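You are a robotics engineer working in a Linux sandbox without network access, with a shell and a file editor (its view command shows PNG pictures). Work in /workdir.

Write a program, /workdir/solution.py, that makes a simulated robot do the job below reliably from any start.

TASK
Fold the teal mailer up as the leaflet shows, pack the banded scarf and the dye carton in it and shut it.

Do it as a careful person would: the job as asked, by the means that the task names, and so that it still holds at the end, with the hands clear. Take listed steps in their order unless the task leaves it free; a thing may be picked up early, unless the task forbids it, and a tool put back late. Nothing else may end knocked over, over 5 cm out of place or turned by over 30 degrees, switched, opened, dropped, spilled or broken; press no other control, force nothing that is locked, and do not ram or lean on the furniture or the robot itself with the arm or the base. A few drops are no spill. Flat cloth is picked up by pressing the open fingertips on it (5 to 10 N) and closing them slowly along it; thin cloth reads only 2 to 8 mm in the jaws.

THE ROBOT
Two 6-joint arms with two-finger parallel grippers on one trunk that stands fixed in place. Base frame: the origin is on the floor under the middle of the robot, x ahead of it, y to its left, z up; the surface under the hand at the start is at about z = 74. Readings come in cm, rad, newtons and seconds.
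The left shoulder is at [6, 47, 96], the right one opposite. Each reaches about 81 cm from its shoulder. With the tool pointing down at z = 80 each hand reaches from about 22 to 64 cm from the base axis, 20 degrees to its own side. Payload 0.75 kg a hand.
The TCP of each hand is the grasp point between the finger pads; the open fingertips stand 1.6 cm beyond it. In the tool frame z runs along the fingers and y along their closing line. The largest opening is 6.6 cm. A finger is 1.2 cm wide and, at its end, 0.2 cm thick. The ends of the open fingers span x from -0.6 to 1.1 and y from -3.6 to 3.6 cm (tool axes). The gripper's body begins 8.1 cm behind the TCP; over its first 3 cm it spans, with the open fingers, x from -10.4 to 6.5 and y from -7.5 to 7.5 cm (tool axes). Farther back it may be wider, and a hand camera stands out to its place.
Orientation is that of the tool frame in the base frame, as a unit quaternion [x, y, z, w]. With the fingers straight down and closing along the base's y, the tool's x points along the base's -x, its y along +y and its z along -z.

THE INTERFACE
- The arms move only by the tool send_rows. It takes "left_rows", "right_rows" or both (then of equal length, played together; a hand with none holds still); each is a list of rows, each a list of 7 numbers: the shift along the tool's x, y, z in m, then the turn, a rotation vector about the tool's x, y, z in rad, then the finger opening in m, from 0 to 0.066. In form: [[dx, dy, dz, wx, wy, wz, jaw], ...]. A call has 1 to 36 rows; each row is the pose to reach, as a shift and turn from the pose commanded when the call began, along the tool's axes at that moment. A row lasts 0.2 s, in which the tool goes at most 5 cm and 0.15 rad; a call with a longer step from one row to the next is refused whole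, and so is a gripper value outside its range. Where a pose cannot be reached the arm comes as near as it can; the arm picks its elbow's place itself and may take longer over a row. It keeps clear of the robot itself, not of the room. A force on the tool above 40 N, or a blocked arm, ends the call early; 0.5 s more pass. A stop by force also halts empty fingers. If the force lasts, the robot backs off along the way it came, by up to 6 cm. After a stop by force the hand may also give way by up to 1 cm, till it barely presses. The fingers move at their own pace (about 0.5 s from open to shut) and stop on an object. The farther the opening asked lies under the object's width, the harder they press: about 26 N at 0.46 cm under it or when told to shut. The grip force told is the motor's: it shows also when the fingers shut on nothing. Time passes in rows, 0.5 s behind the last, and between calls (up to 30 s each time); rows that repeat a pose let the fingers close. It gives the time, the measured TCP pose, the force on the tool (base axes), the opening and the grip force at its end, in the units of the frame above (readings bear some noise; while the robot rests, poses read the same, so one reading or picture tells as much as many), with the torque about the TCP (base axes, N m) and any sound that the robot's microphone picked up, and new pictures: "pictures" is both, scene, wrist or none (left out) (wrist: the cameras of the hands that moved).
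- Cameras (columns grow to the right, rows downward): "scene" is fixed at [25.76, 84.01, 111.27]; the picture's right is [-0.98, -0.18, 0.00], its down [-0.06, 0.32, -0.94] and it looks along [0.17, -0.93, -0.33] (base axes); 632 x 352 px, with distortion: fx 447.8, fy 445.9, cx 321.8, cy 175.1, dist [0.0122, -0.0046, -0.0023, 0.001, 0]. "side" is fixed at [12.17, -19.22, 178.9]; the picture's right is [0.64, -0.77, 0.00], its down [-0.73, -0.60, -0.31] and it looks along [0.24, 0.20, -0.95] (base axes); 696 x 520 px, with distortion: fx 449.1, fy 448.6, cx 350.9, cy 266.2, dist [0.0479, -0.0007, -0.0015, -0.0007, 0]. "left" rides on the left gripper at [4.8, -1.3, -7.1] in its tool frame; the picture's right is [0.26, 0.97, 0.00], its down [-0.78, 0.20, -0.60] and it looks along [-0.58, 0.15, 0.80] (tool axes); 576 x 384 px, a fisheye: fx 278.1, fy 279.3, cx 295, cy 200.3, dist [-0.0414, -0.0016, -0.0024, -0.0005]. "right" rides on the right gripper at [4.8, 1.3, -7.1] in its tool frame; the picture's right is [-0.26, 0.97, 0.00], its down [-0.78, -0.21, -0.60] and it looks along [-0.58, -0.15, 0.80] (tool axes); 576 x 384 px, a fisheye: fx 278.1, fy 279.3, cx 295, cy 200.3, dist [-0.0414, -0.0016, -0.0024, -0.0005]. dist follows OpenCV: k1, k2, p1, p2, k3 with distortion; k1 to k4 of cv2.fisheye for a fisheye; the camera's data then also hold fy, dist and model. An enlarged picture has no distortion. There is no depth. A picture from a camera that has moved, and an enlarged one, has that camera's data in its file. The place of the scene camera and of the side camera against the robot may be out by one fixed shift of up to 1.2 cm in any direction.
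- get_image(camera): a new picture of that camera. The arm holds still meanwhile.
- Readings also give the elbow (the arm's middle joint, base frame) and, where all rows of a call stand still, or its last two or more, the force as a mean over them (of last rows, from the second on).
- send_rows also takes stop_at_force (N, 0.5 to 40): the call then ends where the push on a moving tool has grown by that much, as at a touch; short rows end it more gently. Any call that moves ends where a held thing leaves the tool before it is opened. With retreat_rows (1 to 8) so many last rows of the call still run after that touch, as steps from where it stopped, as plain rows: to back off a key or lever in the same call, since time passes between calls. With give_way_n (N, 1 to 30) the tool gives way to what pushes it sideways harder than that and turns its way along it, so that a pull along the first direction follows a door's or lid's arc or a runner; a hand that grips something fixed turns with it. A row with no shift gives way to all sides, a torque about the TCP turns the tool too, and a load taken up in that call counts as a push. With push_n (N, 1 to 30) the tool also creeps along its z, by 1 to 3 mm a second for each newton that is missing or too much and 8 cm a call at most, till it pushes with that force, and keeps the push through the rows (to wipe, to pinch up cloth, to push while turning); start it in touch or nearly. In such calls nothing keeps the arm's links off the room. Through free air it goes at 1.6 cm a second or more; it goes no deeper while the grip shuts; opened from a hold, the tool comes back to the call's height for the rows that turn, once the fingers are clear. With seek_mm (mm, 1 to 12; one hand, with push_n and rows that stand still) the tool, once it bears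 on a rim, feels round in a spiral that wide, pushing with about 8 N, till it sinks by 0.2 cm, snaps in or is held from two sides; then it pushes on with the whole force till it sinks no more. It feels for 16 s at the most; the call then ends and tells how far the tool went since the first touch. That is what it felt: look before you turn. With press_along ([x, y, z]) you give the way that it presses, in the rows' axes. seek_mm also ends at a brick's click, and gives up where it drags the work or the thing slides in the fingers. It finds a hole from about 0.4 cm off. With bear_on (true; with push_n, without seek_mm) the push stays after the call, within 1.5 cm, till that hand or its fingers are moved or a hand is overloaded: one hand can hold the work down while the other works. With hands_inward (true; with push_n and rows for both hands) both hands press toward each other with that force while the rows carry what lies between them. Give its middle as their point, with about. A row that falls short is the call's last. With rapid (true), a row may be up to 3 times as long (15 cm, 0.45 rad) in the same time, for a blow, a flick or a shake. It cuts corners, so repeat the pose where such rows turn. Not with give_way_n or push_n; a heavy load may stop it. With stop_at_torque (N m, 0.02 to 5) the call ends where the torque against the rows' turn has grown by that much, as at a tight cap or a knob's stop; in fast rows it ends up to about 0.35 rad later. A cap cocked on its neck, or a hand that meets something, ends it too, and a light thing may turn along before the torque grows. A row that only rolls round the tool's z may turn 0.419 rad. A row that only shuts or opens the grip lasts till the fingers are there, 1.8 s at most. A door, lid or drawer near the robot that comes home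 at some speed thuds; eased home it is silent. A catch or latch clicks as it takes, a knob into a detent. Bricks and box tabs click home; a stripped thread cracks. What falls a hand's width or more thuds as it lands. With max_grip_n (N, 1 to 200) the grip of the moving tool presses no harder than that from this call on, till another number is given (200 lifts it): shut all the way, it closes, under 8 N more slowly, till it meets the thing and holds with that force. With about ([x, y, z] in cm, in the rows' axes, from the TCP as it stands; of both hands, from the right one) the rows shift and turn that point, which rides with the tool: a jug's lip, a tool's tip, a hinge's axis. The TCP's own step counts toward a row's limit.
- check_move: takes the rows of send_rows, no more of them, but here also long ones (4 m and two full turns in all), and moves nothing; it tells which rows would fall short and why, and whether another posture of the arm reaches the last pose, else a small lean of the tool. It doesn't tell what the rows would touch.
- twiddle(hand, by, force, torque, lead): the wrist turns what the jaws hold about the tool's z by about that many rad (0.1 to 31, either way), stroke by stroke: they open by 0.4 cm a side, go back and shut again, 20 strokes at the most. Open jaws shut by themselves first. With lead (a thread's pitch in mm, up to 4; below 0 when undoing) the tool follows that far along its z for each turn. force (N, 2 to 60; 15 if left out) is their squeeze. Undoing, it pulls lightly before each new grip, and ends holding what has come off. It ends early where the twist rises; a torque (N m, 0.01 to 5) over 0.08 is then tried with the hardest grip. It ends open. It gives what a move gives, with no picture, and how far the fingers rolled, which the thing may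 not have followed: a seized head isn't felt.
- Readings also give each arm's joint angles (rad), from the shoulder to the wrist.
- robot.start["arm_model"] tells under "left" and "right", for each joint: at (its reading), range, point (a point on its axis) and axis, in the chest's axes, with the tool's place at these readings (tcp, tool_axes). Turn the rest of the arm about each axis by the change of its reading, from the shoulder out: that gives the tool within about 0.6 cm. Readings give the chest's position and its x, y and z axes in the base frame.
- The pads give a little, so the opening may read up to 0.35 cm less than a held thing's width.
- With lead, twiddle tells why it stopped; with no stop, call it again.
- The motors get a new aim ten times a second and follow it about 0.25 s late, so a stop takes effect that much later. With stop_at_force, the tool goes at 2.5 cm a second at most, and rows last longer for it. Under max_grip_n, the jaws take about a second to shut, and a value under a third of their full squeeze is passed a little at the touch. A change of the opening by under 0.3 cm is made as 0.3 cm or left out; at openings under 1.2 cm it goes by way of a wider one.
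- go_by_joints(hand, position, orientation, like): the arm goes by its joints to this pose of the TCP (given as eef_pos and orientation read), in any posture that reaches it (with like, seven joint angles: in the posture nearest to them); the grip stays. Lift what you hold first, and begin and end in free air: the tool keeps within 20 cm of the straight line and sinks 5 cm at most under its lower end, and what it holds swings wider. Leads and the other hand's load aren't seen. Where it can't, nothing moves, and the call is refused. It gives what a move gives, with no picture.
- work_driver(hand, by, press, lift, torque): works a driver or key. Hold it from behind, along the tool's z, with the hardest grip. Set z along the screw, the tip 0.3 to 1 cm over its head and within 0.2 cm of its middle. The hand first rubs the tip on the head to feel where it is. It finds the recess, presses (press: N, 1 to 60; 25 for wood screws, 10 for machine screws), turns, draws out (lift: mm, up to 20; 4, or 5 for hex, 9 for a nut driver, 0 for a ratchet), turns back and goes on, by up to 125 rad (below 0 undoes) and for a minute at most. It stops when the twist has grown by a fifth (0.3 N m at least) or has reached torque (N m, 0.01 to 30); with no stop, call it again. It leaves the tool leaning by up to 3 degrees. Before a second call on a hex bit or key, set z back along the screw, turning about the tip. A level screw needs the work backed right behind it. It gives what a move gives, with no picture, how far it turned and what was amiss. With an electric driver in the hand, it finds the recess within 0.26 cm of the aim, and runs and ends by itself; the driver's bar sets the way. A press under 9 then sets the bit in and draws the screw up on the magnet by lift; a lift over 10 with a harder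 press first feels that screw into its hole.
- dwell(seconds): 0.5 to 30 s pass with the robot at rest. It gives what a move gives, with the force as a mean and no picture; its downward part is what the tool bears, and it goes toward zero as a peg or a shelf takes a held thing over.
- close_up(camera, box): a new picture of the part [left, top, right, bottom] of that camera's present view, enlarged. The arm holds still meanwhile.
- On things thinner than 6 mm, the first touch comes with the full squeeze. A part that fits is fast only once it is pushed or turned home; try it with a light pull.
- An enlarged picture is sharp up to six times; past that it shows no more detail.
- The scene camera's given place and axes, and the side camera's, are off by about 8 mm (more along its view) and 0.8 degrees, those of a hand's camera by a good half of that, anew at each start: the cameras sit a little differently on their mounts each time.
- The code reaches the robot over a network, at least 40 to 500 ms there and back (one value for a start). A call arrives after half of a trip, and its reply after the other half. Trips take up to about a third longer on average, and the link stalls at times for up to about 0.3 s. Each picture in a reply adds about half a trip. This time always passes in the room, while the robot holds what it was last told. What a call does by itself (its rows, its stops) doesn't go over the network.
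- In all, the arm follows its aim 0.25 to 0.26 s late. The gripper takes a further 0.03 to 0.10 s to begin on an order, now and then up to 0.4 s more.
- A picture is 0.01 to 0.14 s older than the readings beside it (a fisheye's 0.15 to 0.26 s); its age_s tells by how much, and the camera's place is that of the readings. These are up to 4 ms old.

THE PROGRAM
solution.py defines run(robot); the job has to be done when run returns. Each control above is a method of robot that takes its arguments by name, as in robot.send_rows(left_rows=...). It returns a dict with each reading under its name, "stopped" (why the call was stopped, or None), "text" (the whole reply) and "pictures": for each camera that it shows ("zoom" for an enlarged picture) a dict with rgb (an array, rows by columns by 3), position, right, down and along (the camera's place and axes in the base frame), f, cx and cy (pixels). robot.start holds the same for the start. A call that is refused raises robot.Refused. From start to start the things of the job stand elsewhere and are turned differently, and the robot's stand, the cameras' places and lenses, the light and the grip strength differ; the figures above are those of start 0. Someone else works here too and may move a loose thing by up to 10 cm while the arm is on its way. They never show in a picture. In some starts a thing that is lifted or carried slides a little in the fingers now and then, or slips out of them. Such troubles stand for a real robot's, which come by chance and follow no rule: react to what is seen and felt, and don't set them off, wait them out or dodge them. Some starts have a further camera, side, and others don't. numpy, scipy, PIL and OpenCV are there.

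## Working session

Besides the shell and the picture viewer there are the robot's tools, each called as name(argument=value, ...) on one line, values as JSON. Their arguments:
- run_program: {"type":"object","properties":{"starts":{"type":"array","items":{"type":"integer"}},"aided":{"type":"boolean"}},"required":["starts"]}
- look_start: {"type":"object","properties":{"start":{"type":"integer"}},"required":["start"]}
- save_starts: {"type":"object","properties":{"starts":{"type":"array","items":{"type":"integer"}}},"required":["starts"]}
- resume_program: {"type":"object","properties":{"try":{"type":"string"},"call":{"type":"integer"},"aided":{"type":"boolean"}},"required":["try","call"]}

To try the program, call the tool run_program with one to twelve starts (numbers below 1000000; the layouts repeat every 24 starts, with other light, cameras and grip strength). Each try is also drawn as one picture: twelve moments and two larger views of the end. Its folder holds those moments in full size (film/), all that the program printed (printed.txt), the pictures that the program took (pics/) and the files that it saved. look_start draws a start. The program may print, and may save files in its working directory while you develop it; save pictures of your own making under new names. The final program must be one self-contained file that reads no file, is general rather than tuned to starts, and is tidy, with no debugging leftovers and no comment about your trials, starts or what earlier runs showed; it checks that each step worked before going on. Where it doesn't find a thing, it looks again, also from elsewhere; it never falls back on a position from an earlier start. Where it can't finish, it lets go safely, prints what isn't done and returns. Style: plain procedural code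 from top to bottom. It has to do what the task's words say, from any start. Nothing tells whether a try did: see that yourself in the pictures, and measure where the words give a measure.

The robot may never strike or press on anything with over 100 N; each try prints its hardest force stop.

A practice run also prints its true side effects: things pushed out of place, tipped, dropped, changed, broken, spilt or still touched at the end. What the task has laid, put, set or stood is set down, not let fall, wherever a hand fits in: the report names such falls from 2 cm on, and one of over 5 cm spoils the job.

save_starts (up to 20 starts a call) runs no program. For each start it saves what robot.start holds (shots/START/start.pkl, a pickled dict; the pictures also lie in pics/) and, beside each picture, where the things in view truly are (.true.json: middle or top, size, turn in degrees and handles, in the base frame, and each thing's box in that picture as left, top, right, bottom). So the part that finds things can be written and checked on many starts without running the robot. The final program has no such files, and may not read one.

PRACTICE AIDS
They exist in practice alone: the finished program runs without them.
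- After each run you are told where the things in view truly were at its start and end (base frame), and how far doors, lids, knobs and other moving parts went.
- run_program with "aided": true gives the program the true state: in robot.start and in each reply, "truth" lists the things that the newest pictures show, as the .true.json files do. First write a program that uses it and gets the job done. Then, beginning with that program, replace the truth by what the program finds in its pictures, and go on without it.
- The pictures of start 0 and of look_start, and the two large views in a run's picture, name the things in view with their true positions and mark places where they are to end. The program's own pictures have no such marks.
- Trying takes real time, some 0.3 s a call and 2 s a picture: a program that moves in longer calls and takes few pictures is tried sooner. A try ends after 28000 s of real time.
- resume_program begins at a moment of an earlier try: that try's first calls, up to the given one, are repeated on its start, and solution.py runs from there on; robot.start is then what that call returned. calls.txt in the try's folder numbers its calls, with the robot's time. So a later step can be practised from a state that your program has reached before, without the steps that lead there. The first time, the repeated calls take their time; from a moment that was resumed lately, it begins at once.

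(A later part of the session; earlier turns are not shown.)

View /workdir/pics/t.png

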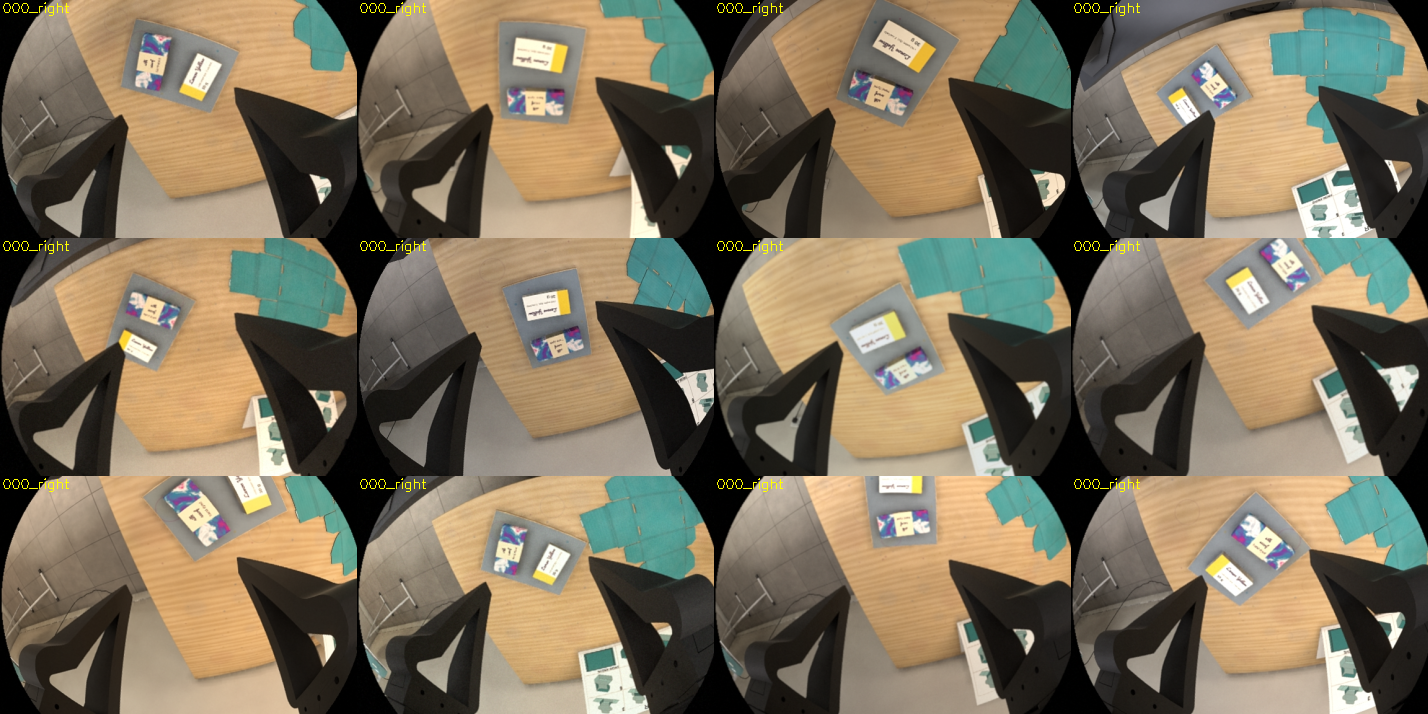

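```bash
cd /workdir; ls; wc -l src/*.py; cat build.sh; cat src/a_head.py src/b_arm.py
```

```text
an1.py
an10.py
an11.py
an12.py
an13.py
an2.py
an3.py
an4.py
an5.py
an6.py
an7.py
an8.py
an9.py
build.sh
cal20.pkl
chk.py
d1.py
d2.py
dry.py
exp
feas.py
fing.py
fmap.py
geo0.py
kin.py
last.sh
lay.py
lib0.py
map0.py
model.py
mos.py
outl.py
p1.py
p2.py
p3.py
p4.py
p5.py
pics
plan.py
poses.pkl
q6.py
rect0.py
runs
shots
solution.py
src
src_v1
src_v2
st0.py
start0
summ.py
truth0.pkl
   79 src/a_head.py
  221 src/b_arm.py
   93 src/c_model.py
   98 src/d_cal.py
  398 src/f_fold.py
  126 src/x_dev.py
 1015 total
#!/bin/bash
# usage: build.sh exp.py
cd /workdir; cat src/[a-w]_*.py src/x_dev.py $1 > solution.py; python3 -c "import ast;ast.parse(open('solution.py').read())"
"""Folds a roll-end tuck-top mailer, packs a scarf and a dye carton in it and shuts it. Lengths are in cm."""
import re
from collections import namedtuple
from types import SimpleNamespace

import cv2
import numpy as np
from scipy.ndimage import map_coordinates
from scipy.spatial.transform import Rotation

HANDS = ("left", "right")
SIDE = {"left": -1, "right": 1}
OTHER = {"left": "right", "right": "left"}
TABLE = 74.0
UP = np.array([0.0, 0.0, 1.0])
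OPEN = 6.6
SETTING = 10.0      # seconds for which a fold is held, so that the crease sets
UPRIGHT = 85.0      # degrees from which a wall counts as upright

W = SimpleNamespace(robot=None, arm={}, pose=None, angle={}, reply=None, clicks=0)


# ---------------------------------------------------------------- geometry

def unit(v):
    v = np.asarray(v, float)
    return v / np.linalg.norm(v)


def turn(v):
    """Rotation matrix of a rotation vector."""
    a = np.sqrt(v[0] * v[0] + v[1] * v[1] + v[2] * v[2])
    if a < 1e-12:
        return np.eye(3)
    k = np.array([[0, -v[2], v[1]], [v[2], 0, -v[0]], [-v[1], v[0], 0]]) / a
    return np.eye(3) + np.sin(a) * k + (1 - np.cos(a)) * k @ k


def turn_of(matrix):
    return Rotation.from_matrix(matrix).as_rotvec()


def about(axis, degrees):
    return turn(unit(axis) * np.radians(degrees))


def project(cam, points):
    d = (np.asarray(points) - cam["position"]) @ cam["R"]
    x, y, z = d[..., 0], d[..., 1], d[..., 2]
    k = cam.get("dist", np.zeros(5))
    if cam.get("model") == "fisheye":
        r = np.hypot(x, y) + 1e-9
        t = np.arctan2(r, z)
        t2 = np.minimum(t, 1.6) ** 2
        s = t * (1 + t2 * (k[0] + t2 * (k[1] + t2 * (k[2] + t2 * k[3])))) / r
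        u, v = x * s, y * s
    else:
        z = np.maximum(z, 1e-3)
        x, y = x / z, y / z
        r2 = np.minimum(x * x + y * y, 2)
        s = 1 + r2 * (k[0] + r2 * (k[1] + r2 * k[4]))
        u = x * s + 2 * k[2] * x * y + k[3] * (r2 + 2 * x * x)
        v = y * s + k[2] * (r2 + 2 * y * y) + 2 * k[3] * x * y
    return np.stack([cam["cx"] + cam["f"] * u, cam["cy"] + cam.get("fy", cam["f"]) * v], -1)


def camera_of(picture):
    u, _, vt = np.linalg.svd(np.array([picture["right"], picture["down"], picture["along"]], float).T)
    return dict(picture, R=u @ vt, position=np.array(picture["position"], float))


def nudged(cam, d):
    return dict(cam, position=cam["position"] + d[:3], R=turn(d[3:]) @ cam["R"])


def sample(image, uv):
    return map_coordinates(image, [uv[..., 1], uv[..., 0]], order=1, mode="nearest")


# ---------------------------------------------------------------- the arms

JOINTS = [0, 1, 3, 4, 5, 6]
STIFFNESS = np.array([120.0, 115.0, 170.0, 30.0, 60.0, 8.0])
LIMITS = np.radians([[-170, -100, 16, -150, 12, -171], [170, 67, 172, 150, 122, 130]])
LEAD = np.array([[-3, -45, -12, -1, -4, -4], [3, -5, 3, 5, 4, 4]]) / 1000

Pose = namedtuple("Pose", "p rot jaw force finger", defaults=(np.zeros(3), 0))


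class Stuck(Exception):
    """The job cannot go on."""


class Blocked(Exception):
    """A move was cut short."""


def make_arm(start, hand):
    model = start["arm_model"][hand]
    chest = np.array(start["chest position"], float).round(1)
    axes = np.array(model["axis"])[JOINTS]
    return SimpleNamespace(
        q0=np.array(model["at"])[JOINTS], point=np.array(model["point"])[JOINTS] + chest,
        axis=axes / np.linalg.norm(axes, axis=1)[:, None],
        tcp=np.array(model["tcp"]) + chest, tool=Rotation.from_matrix(np.array(model["tool_axes"]).T).as_matrix(),
        q=np.array(start[hand + "_joint angles"])[JOINTS], offset=np.zeros(6), lead=LEAD.copy(), way=np.full(6, 0.5),
        force=np.zeros(3), lost=False, jaw=start[hand + "_grip_width"], mount=None, goal=None,
        command=(np.array(start[hand + "_eef_pos"]), Rotation.from_quat(start[hand + "_orientation"]).as_matrix()))


def forward(arm, q):
    """TCP position, tool axes, Jacobian and joint places at the joint angles q."""
    rot, shift, axes, points = np.eye(3), np.zeros(3), [], []
    for i in range(6):
        axes.append(rot @ arm.axis[i])
        points.append(rot @ arm.point[i] + shift)
        step = turn(arm.axis[i] * (q[i] - arm.q0[i]))
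        shift = shift + rot @ (arm.point[i] - step @ arm.point[i])
        rot = rot @ step
    p, axes, points = rot @ arm.tcp + shift, np.array(axes), np.array(points)
    return p, rot @ arm.tool, np.vstack([np.cross(axes, p - points).T, axes.T]), points


def fingertip(jaw, finger):
    """A fingertip in the tool frame. Finger 0 is the middle of both."""
    return np.array([0.38, finger * (jaw / 2 + 0.1), 1.6])


def inverse(arm, p, rot, q, tip=np.zeros(3)):
    """Joint angles that put the tip in its place; at a joint's limit the tool's turn gives way. Also both misses."""
    q, weight = np.clip(q, *LIMITS), np.array([3.0, 3.0, 1.0])[:, None] * rot.T
    for _ in range(80):
        p1, r1, jac, _ = forward(arm, q)
        miss = np.r_[p - p1 + (rot - r1) @ tip, weight @ turn_of(rot @ r1.T)]
        jac = np.vstack([jac[:3] + np.cross(jac[3:].T, r1 @ tip).T, weight @ jac[3:]])
        loose = np.ones(6, bool)
        for _ in range(3):
            part = jac * loose
            d = np.linalg.solve(part.T @ part + 0.01 * np.eye(6), part.T @ miss)
            barred = (q <= LIMITS[0]) & (d < 0) | (q >= LIMITS[1]) & (d > 0)
            if not barred.any():
                break
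            loose &= ~barred
        if np.abs(d).max() < 5e-5:
            break
        q = np.clip(q + d * min(1, 0.25 / np.abs(d).max()), *LIMITS)
    return q, np.linalg.norm(miss[:3]), np.degrees(np.linalg.norm(turn_of(rot @ r1.T)))


def tool_pose(hand):
    arm = W.arm[hand]
    return forward(arm, arm.q + arm.offset)[:2]


def take_readings(reply):
    W.reply = reply
    W.clicks += sum(line.count("click") for line in reply["text"].split("\n") if line.startswith("heard"))
    for hand, arm in W.arm.items():
        arm.q = np.array(reply[hand + "_joint angles"])[JOINTS]


def densify(arm, path, speed, spin):
    """Poses one row apart, from the arm's last goal through the path. The working fingertip goes straight."""
    rows, last = [], Pose(*arm.goal, arm.jaw, arm.force)
    for pose in path:
        start, end = (k.p + k.rot @ fingertip(k.jaw, pose.finger) for k in (last, pose))
        w, extra = turn_of(pose.rot @ last.rot.T), pose.force - last.force
        n = int(np.ceil(max(1, np.linalg.norm([pose.p - last.p, end - start, extra / 4], axis=1).max() / speed,
                            np.linalg.norm(w) / spin)))
        for t in np.arange(1, n + 1) / n:
            rot, jaw = turn(w * t) @ last.rot, last.jaw + (pose.jaw - last.jaw) * t
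            rows.append(Pose(start + (end - start) * t - rot @ fingertip(jaw, pose.finger), rot, jaw,
                             last.force + extra * t, pose.finger))
        last = pose
    return rows


def joint_loads(jac):
    """How hard the arm's weight bears on each joint, against a middling reach."""
    return np.array([1, (25 + abs(jac[2, 1])) / 75, (15 + abs(jac[2, 2])) / 45, 1, 1, 1])


def motor_aim(arm, q, way, force):
    """The pose to command so that the soft joints, which trail by sag and friction, stand at q and exert the force."""
    jac = forward(arm, q)[2]
    lead = (arm.lead[0] * (1 - way) + arm.lead[1] * way) * joint_loads(jac)
    return forward(arm, q - arm.offset + lead + jac[:3].T @ force / 100 / STIFFNESS)[:2]


def motor_rows(arm, rows):
    """For each pose: what to command, the jaw, and the goal, force, joints and joint ways that this stands for."""
    last, way, out = inverse(arm, *arm.goal, arm.q + arm.offset)[0], arm.way, []
    for p, rot, jaw, force, finger in rows:
        q, miss, twist = inverse(arm, p, rot, last, fingertip(jaw, finger))
        if miss > 0.3 or twist > 45:
            raise Stuck("a pose is out of the arm's reach")
        last, way = q, np.clip(way + (q - last) / 0.004, 0, 1)
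        out.append((motor_aim(arm, q, way, force), jaw, forward(arm, q)[:2], force, q, way))
    return out


def next_call(plans, first, count):
    """The rows of one call, from step first of the plans on, and the step that each row belongs to."""
    call, steps = {hand + "_rows": [] for hand in plans}, []
    origin = {hand: W.arm[hand].command for hand in plans}
    for k in range(first, count):
        moves = {}
        for hand, rows in plans.items():
            (p0, r0), step = W.arm[hand].command, rows[min(k, len(rows) - 1)]
            moves[hand] = p0, r0, step[0][0] - p0, turn_of(step[0][1] @ r0.T), step
        parts = int(max(max(np.linalg.norm(d) / 4.9, np.linalg.norm(w) / 0.147) for _, _, d, w, _ in moves.values())) + 1
        if len(steps) + parts > 36:
            break
        steps += [k] * parts
        for hand, (p0, r0, d, w, step) in moves.items():
            arm, (p, rot) = W.arm[hand], origin[hand]
            arm.command, arm.jaw, arm.goal, arm.force, _, arm.way = step
            call[hand + "_rows"] += [[*(rot.T @ (p0 + d * t - p) / 100).tolist(), *turn_of(rot.T @ turn(w * t) @ r0).tolist(),
                                      float(arm.jaw) / 100] for t in np.arange(1, parts + 1) / parts]
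    return call, steps


def play(paths, speed=3.0, spin=0.11, hold=0, free=False, carrying=False, **options):
    """Moves the hands along paths of true poses. In free air the miss at the end refines the motor model."""
    plans = {hand: motor_rows(W.arm[hand], densify(W.arm[hand], path, speed, spin)) for hand, path in paths.items()}
    count, first = max(len(rows) for rows in plans.values()) + hold, 0
    while first < count:
        call, steps = next_call(plans, first, count)
        take_readings(W.robot.send_rows(**call, **options))
        first, stop = steps[-1] + 1, W.reply["stopped"]
        if not stop:
            continue
        for arm in W.arm.values():
            arm.command, arm.lost = motor_aim(arm, arm.q + arm.offset, np.full(6, 0.5), np.zeros(3)), True
        if carrying or "left the tool" not in stop:
            for hand, arm in W.arm.items():
                arm.goal, arm.force, arm.way = tool_pose(hand), np.zeros(3), np.full(6, 0.5)
            raise Blocked(stop)
        first = steps[min(int(re.search(r"row (\d+)", stop)[1]), len(steps)) - 1]
        for hand, arm in W.arm.items():
            plans.setdefault(hand, motor_rows(arm, [Pose(*arm.goal, arm.jaw, arm.force)]))
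    for hand in paths if free else ():
        arm, rows = W.arm[hand], plans[hand]
        q = rows[-1][4]
        if np.linalg.norm(tool_pose(hand)[0] - arm.goal[0]) > 1.5:
            arm.lost = True
        if not arm.lost:
            miss = np.clip(q - arm.q - arm.offset, -0.015, 0.015) / joint_loads(forward(arm, q)[2])
            moved = np.abs(q - rows[max(0, len(rows) - 4)][4]) > 0.004
            arm.lead = np.clip(arm.lead + 0.4 * miss * moved * [arm.way == 0, arm.way == 1], LEAD - 0.02, LEAD + 0.02)


def anchor(hand):
    """After a stop the robot's aim is only roughly known. This sets it outright; the hand must be in free air."""
    arm = W.arm[hand]
    take_readings(W.robot.go_by_joints(hand=hand, position=arm.command[0].tolist(), like=W.reply[hand + "_joint angles"],
                                       orientation=Rotation.from_matrix(arm.command[1]).as_quat().tolist()))
    arm.lost = False


def posture(arm, pose):
    """Joint angles for a pose, with the elbow up and the wrist bent downward, and the misses of place and turn."""
    found = []
    for twist, roll in ((0, 0), (0, -2), (1.2, -2), (-1.2, 1), (1.2, 1), (-1.2, -1)):
        found.append(inverse(arm, pose.p, pose.rot, [arm.q[0], 0.2, 1.6, twist, 1.0, roll], fingertip(pose.jaw, pose.finger)))
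        if found[-1][1] < 0.05 and found[-1][2] < 0.5:
            break
    return min(found, key=lambda f: 100 * f[1] + f[2])


def flight(hand, *poses):
    """A path through the poses on which the fingertips go straight and the wrist's joints turn evenly."""
    arm, path = W.arm[hand], []
    p0, jaw0 = arm.goal[0], arm.jaw
    q = q0 = inverse(arm, *arm.goal, arm.q + arm.offset)[0]
    for pose in poses:
        q1, miss, twist = posture(arm, pose)
        if miss > 0.3 or twist > 45:
            raise Stuck("a pose is out of the arm's reach")
        p1, r1 = forward(arm, q1)[:2]
        steps = int(np.abs(q1 - q0)[3:].max() / 0.3) + 1
        for t in np.arange(1, steps) / steps:
            q = np.r_[q[:3], (q0 + (q1 - q0) * t)[3:]]
            for _ in range(8):
                p, rot, jac, _ = forward(arm, q)
                q[:3] += np.linalg.solve(jac[:3, :3].T @ jac[:3, :3] + 30 * np.eye(3), jac[:3, :3].T @ (p0 + (p1 - p0) * t - p))
            path.append(Pose(*forward(arm, q)[:2], jaw0 + (pose.jaw - jaw0) * t))
        path.append(Pose(p1, r1, pose.jaw))
        p0, q0, q, jaw0 = p1, q1, q1, pose.jaw
    return path


def fly(**poses):
    """Moves hands through free air, each through its list of poses."""
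    for hand in poses:
        if W.arm[hand].lost and tool_pose(hand)[0][2] > TABLE + 9:
            anchor(hand)
    play({hand: flight(hand, *stops) for hand, stops in poses.items()}, speed=4.0, spin=0.13, free=True)
```

```bash
cd /workdir; cat src/c_model.py src/d_cal.py
```

```text
# ---------------------------------------------------------------- the mailer
# Its frame: origin in the middle of the bottom, x to the right side wall, y to the lid.

HALF = 0.15


def mirrored(half):
    return half + [(-x, y) for x, y in half[::-1]]


def make_panels():
    """name: (parent, point on the crease, direction of the crease, outline in the flat blank)"""
    ear = [(9.0, 5.97), (13.76, 5.97), (14.17, 6.4), (14.17, 10.09), (11.68, 11.49), (9.0, 11.66)]
    notch = [(0.0, -10.8), (0.55, -10.94), (0.95, -11.33), (1.1, -11.86)]
    corner = [(7.7, 26.28), (7.55, 27.05), (7.09, 27.78), (6.33, 28.29), (5.62, 28.44)]
    wing = [(8.22, 12.23), (9.02, 12.32), (9.9, 12.68), (10.76, 13.27), (11.76, 14.26), (12.65, 15.39),
            (13.52, 16.78), (13.52, 20.25), (8.22, 22.13)]
    panels = {
        "base": (None, None, None, mirrored([(9.33, -5.65), (9.33, 5.65)])),
        "front": ("base", (0, -5.65), (-1, 0), mirrored(notch + [(9.0, -11.86), (9.0, -5.65)])[:-1]),
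        "back": ("base", (0, 5.65), (1, 0), mirrored([(9.0, 5.65), (9.0, 11.96)])),
        "lid": ("back", (0, 11.96), (1, 0), mirrored([(8.22, 11.96), (8.22, 22.86)])),
        "tuck": ("lid", (0, 22.86), (1, 0), mirrored([(7.7, 22.86)] + corner))}
    for hand, s in SIDE.items():
        for name, parent, x, outline in (
                ("outer", "base", 9.33, [(9.33, -5.75), (15.63, -5.75), (15.63, 5.75), (9.33, 5.75)]),
                ("top", hand + " outer", 15.63, [(15.63, -5.33), (16.3, -5.32), (16.3, 5.32), (15.63, 5.33)]),
                ("inner", hand + " top", 16.3, [(16.3, -5.32), (22.3, -5.03), (22.3, 5.03), (16.3, 5.32)]),
                ("front ear", "front", 9.0, [(x, -y) for x, y in ear[::-1]]),
                ("back ear", "back", 9.0, ear),
                ("wing", "lid", 8.22, wing)):
            panels[hand + " " + name] = (parent, (s * x, 0), (0, -s), [(s * a, b) for a, b in outline][::s])
    return panels


PANELS = make_panels()
SLOTS = [[(x - 0.25, y - 1.2), (x - 0.25, y + 1.2), (x + 0.25, y + 1.2), (x + 0.25, y - 1.2)]
         for x in (-8.65, 8.65) for y in (-2.96, 2.96)]


def mailer_axes(pose=None):
    return about(UP, np.degrees((W.pose if pose is None else pose)[2]))


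def in_world(points, pose=None):
    """Base-frame place of points given in the mailer's frame, with z from the table."""
    pose = W.pose if pose is None else pose
    return np.asarray(points, float) @ mailer_axes(pose).T + [pose[0], pose[1], TABLE]


def in_mailer(points):
    return (np.asarray(points, float) - [W.pose[0], W.pose[1], TABLE]) @ mailer_axes()


def panel_frames(angle):
    """For each panel, the turn and shift that take it from the flat blank to its place at these crease angles."""
    frames = {}
    for name, (parent, point, direction, _) in PANELS.items():
        rot, shift = frames.get(parent, (np.eye(3), np.zeros(3)))
        if parent and angle.get(name, 0):
            step, pivot = about([*direction, 0], angle[name]), np.array([*point, HALF])
            rot, shift = rot @ step, shift + rot @ (pivot - step @ pivot)
        frames[name] = rot, shift
    return frames


def on_panel(name, point, angle):
    rot, shift = panel_frames(angle)[name]
    return rot @ point + shift


def flat_outline():
    """Points on the cut edges of the flat blank's upper face, and the outward normals there."""
    outlines = [np.array(p[3], np.float32) for p in PANELS.values()]
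    points, normals = [], []
    for i, outline in enumerate(outlines + [np.array(s) for s in SLOTS]):
        for a, b in zip(outline, np.roll(outline, -1, 0)):
            length = np.linalg.norm(b - a)
            normal = np.array([b[1] - a[1], a[0] - b[0]]) / length
            for s in np.arange(0.2, length - 0.19, 0.25) if length > 0.6 else []:
                q = a + (b - a) * s / length
                on_tab = abs(q[0]) > 22.2 and 1.6 < abs(q[1]) < 4.3
                beside = tuple(map(float, q + 0.08 * normal))
                joined = i < len(outlines) and any(cv2.pointPolygonTest(o, beside, False) >= 0 for o in outlines)
                if not on_tab and not joined:
                    points.append([*q, 2 * HALF])
                    normals.append([*normal, 0])
    return np.array(points), np.array(normals)


FLAT_POINTS, FLAT_NORMALS = flat_outline()


# ---------------------------------------------------------------- seeing the fingers and the flat blank

def finger_corners(jaw, s):
    """Corners of the last 3.2 cm of a finger in the tool frame: four at its end, four behind."""
    y = jaw / 2
    return np.array([(0.87, y, 1.6), (0.87, y + 0.21, 1.6), (-0.11, y + 0.21, 1.6), (-0.11, y, 1.6),
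                     (1.52, y + 0.31, -1.6), (1.52, y + 1.57, -1.6), (-1.25, y + 1.57, -1.6),
                     (-1.25, y + 0.31, -1.6)]) * [1, s, 1]


def finger_silhouette(jaw, eye):
    """Points on the fingers' outline as seen from eye, with the edge's direction and the way out of the finger."""
    faces = [(0, 1, 2, 3), (0, 1, 5, 4), (1, 2, 6, 5), (2, 3, 7, 6), (3, 0, 4, 7)]
    found = []
    for s in (1, -1):
        c = finger_corners(jaw, s)
        facing = []
        for f in faces:
            n = np.cross(c[f[2]] - c[f[0]], c[f[3]] - c[f[1]])
            facing.append(n @ (c[f[0]] - c.mean(0)) * (n @ (eye - c[f[0]])) > 0)
        for i in range(5):
            for j in range(i):
                ends = c[sorted(set(faces[i]) & set(faces[j]))]
                if len(ends) == 2 and facing[i] != facing[j] and np.linalg.norm(ends[1] - ends[0]) > 0.5:
                    along = unit(ends[1] - ends[0])
                    found += [(p, along, unit(p - c.mean(0)))
                              for p in np.linspace(ends[0] + 0.15 * along, ends[1] - 0.15 * along, 12)]
    return [np.array(a) for a in zip(*found)]


def edge_normals(cam, points, along, outward):
    uv = project(cam, points)
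    n = (project(cam, points + 0.02 * along) - uv)[:, ::-1] * [1, -1]
    n /= np.linalg.norm(n, axis=1)[:, None] + 1e-9
    return uv, n * np.sign(np.sum(n * (project(cam, points + 0.02 * outward) - uv), 1))[:, None]


def find_drop(image, uv, normal, reach, ratio):
    """Where, within reach pixels along each normal, the image falls most steeply to under ratio of its value."""
    steps = np.arange(-reach - 3, reach + 3.1, 0.5)
    profile = sample(image, uv[:, None] + steps[None, :, None] * normal[:, None])
    fall = profile[:, :-4] - profile[:, 4:]
    score = fall[:, 4:-4] * (profile[:, 10:-2] < ratio * profile[:, :-12]) / (1 + (steps[6:-6] / reach) ** 2)
    k, i = score.argmax(1) + 4, np.arange(len(uv))
    a, b, c = fall[i, k - 1], fall[i, k], fall[i, k + 1]
    shift = steps[k + 2] + np.clip(0.25 * (a - c) / np.minimum(a - 2 * b + c, -1e-3), -0.5, 0.5)
    return uv + shift[:, None] * normal, score.max(1)


def align_camera(cam, points, seen, normal, weight, scale, stiffness, home=None):
    """Moves the camera so that the points fall on the edges seen. Gives it, the misses and the information matrix."""
    for _ in range(3):
        miss = np.sum((project(cam, points) - seen) * normal, 1)
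        jac = np.array([np.sum((project(nudged(cam, d), points) - seen) * normal, 1) - miss
                        for d in np.eye(6) * 1e-4]).T / 1e-4
        w = weight / (1 + (miss / scale) ** 2)
        info = jac.T @ (jac * w[:, None])
        away = np.r_[cam["position"] - home["position"], turn_of(cam["R"] @ home["R"].T)] if home else np.zeros(6)
        cam = nudged(cam, -np.linalg.solve(info + np.diag(stiffness), jac.T @ (w * miss) + stiffness * away))
    return cam, miss, info


def fit_mount(reply, hand):
    """The hand camera's true place in the tool frame, from the fingers in its picture."""
    home = camera_of(reply["pictures"][hand])
    rot = Rotation.from_quat(reply[hand + "_orientation"]).as_matrix()
    home.update(position=rot.T @ (home["position"] - reply[hand + "_eef_pos"]), R=rot.T @ home["R"])
    bright = cv2.GaussianBlur(home["rgb"][..., 1].astype(np.float32), (0, 0), 0.6)
    cam = home
    for reach in (30, 25, 15, 8, 4, 3, 2):
        points, along, outward = finger_silhouette(reply[hand + "_grip_width"], cam["position"])
        uv, normal = edge_normals(cam, points, along, outward)
        seen, score = find_drop(bright, uv, -normal, reach, 0.65)
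        cam, miss, _ = align_camera(cam, points, seen, normal, score > 12, reach / 4,
                                    np.array([0.25, 0.25, 0.25, 1e4, 1e4, 1e4]), home)
    return cam["position"], cam["R"], np.mean((np.abs(miss) < 0.8) & (score > 12))


def hand_camera(hand, picture):
    p, rot = tool_pose(hand)
    place, axes = W.arm[hand].mount
    return dict(picture, position=p + rot @ place, R=rot @ axes)


def fit_flat(cam, pose, reaches=(30, 20, 12, 8, 5, 3, 3)):
    """The camera's true place against the flat blank, how many edge points agree, and the information matrix."""
    rgb = cv2.GaussianBlur(cam["rgb"].astype(np.float32), (0, 0), 0.7)
    teal, bright = np.clip(rgb[..., 1] - rgb[..., 0], 0, None), rgb.max(2)
    points, outward = in_world(FLAT_POINTS, pose), FLAT_NORMALS @ mailer_axes(pose).T
    for reach in reaches:
        uv, normal = edge_normals(cam, points, np.cross(UP, outward), outward)
        seen, score = find_drop(teal, uv, normal, reach, 0.45)
        good = ((score > 10) & (seen > 3).all(1) & (seen < np.array(teal.shape[::-1]) - 4).all(1)
                & (sample(bright, seen + 7 * normal) > 60))
        cam, miss, info = align_camera(cam, points, seen, normal, good, reach / 5, np.array([5, 5, 5, 500, 500, 500.0]))
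    return cam, int((good & (np.abs(miss) < 1)).sum()), info
```

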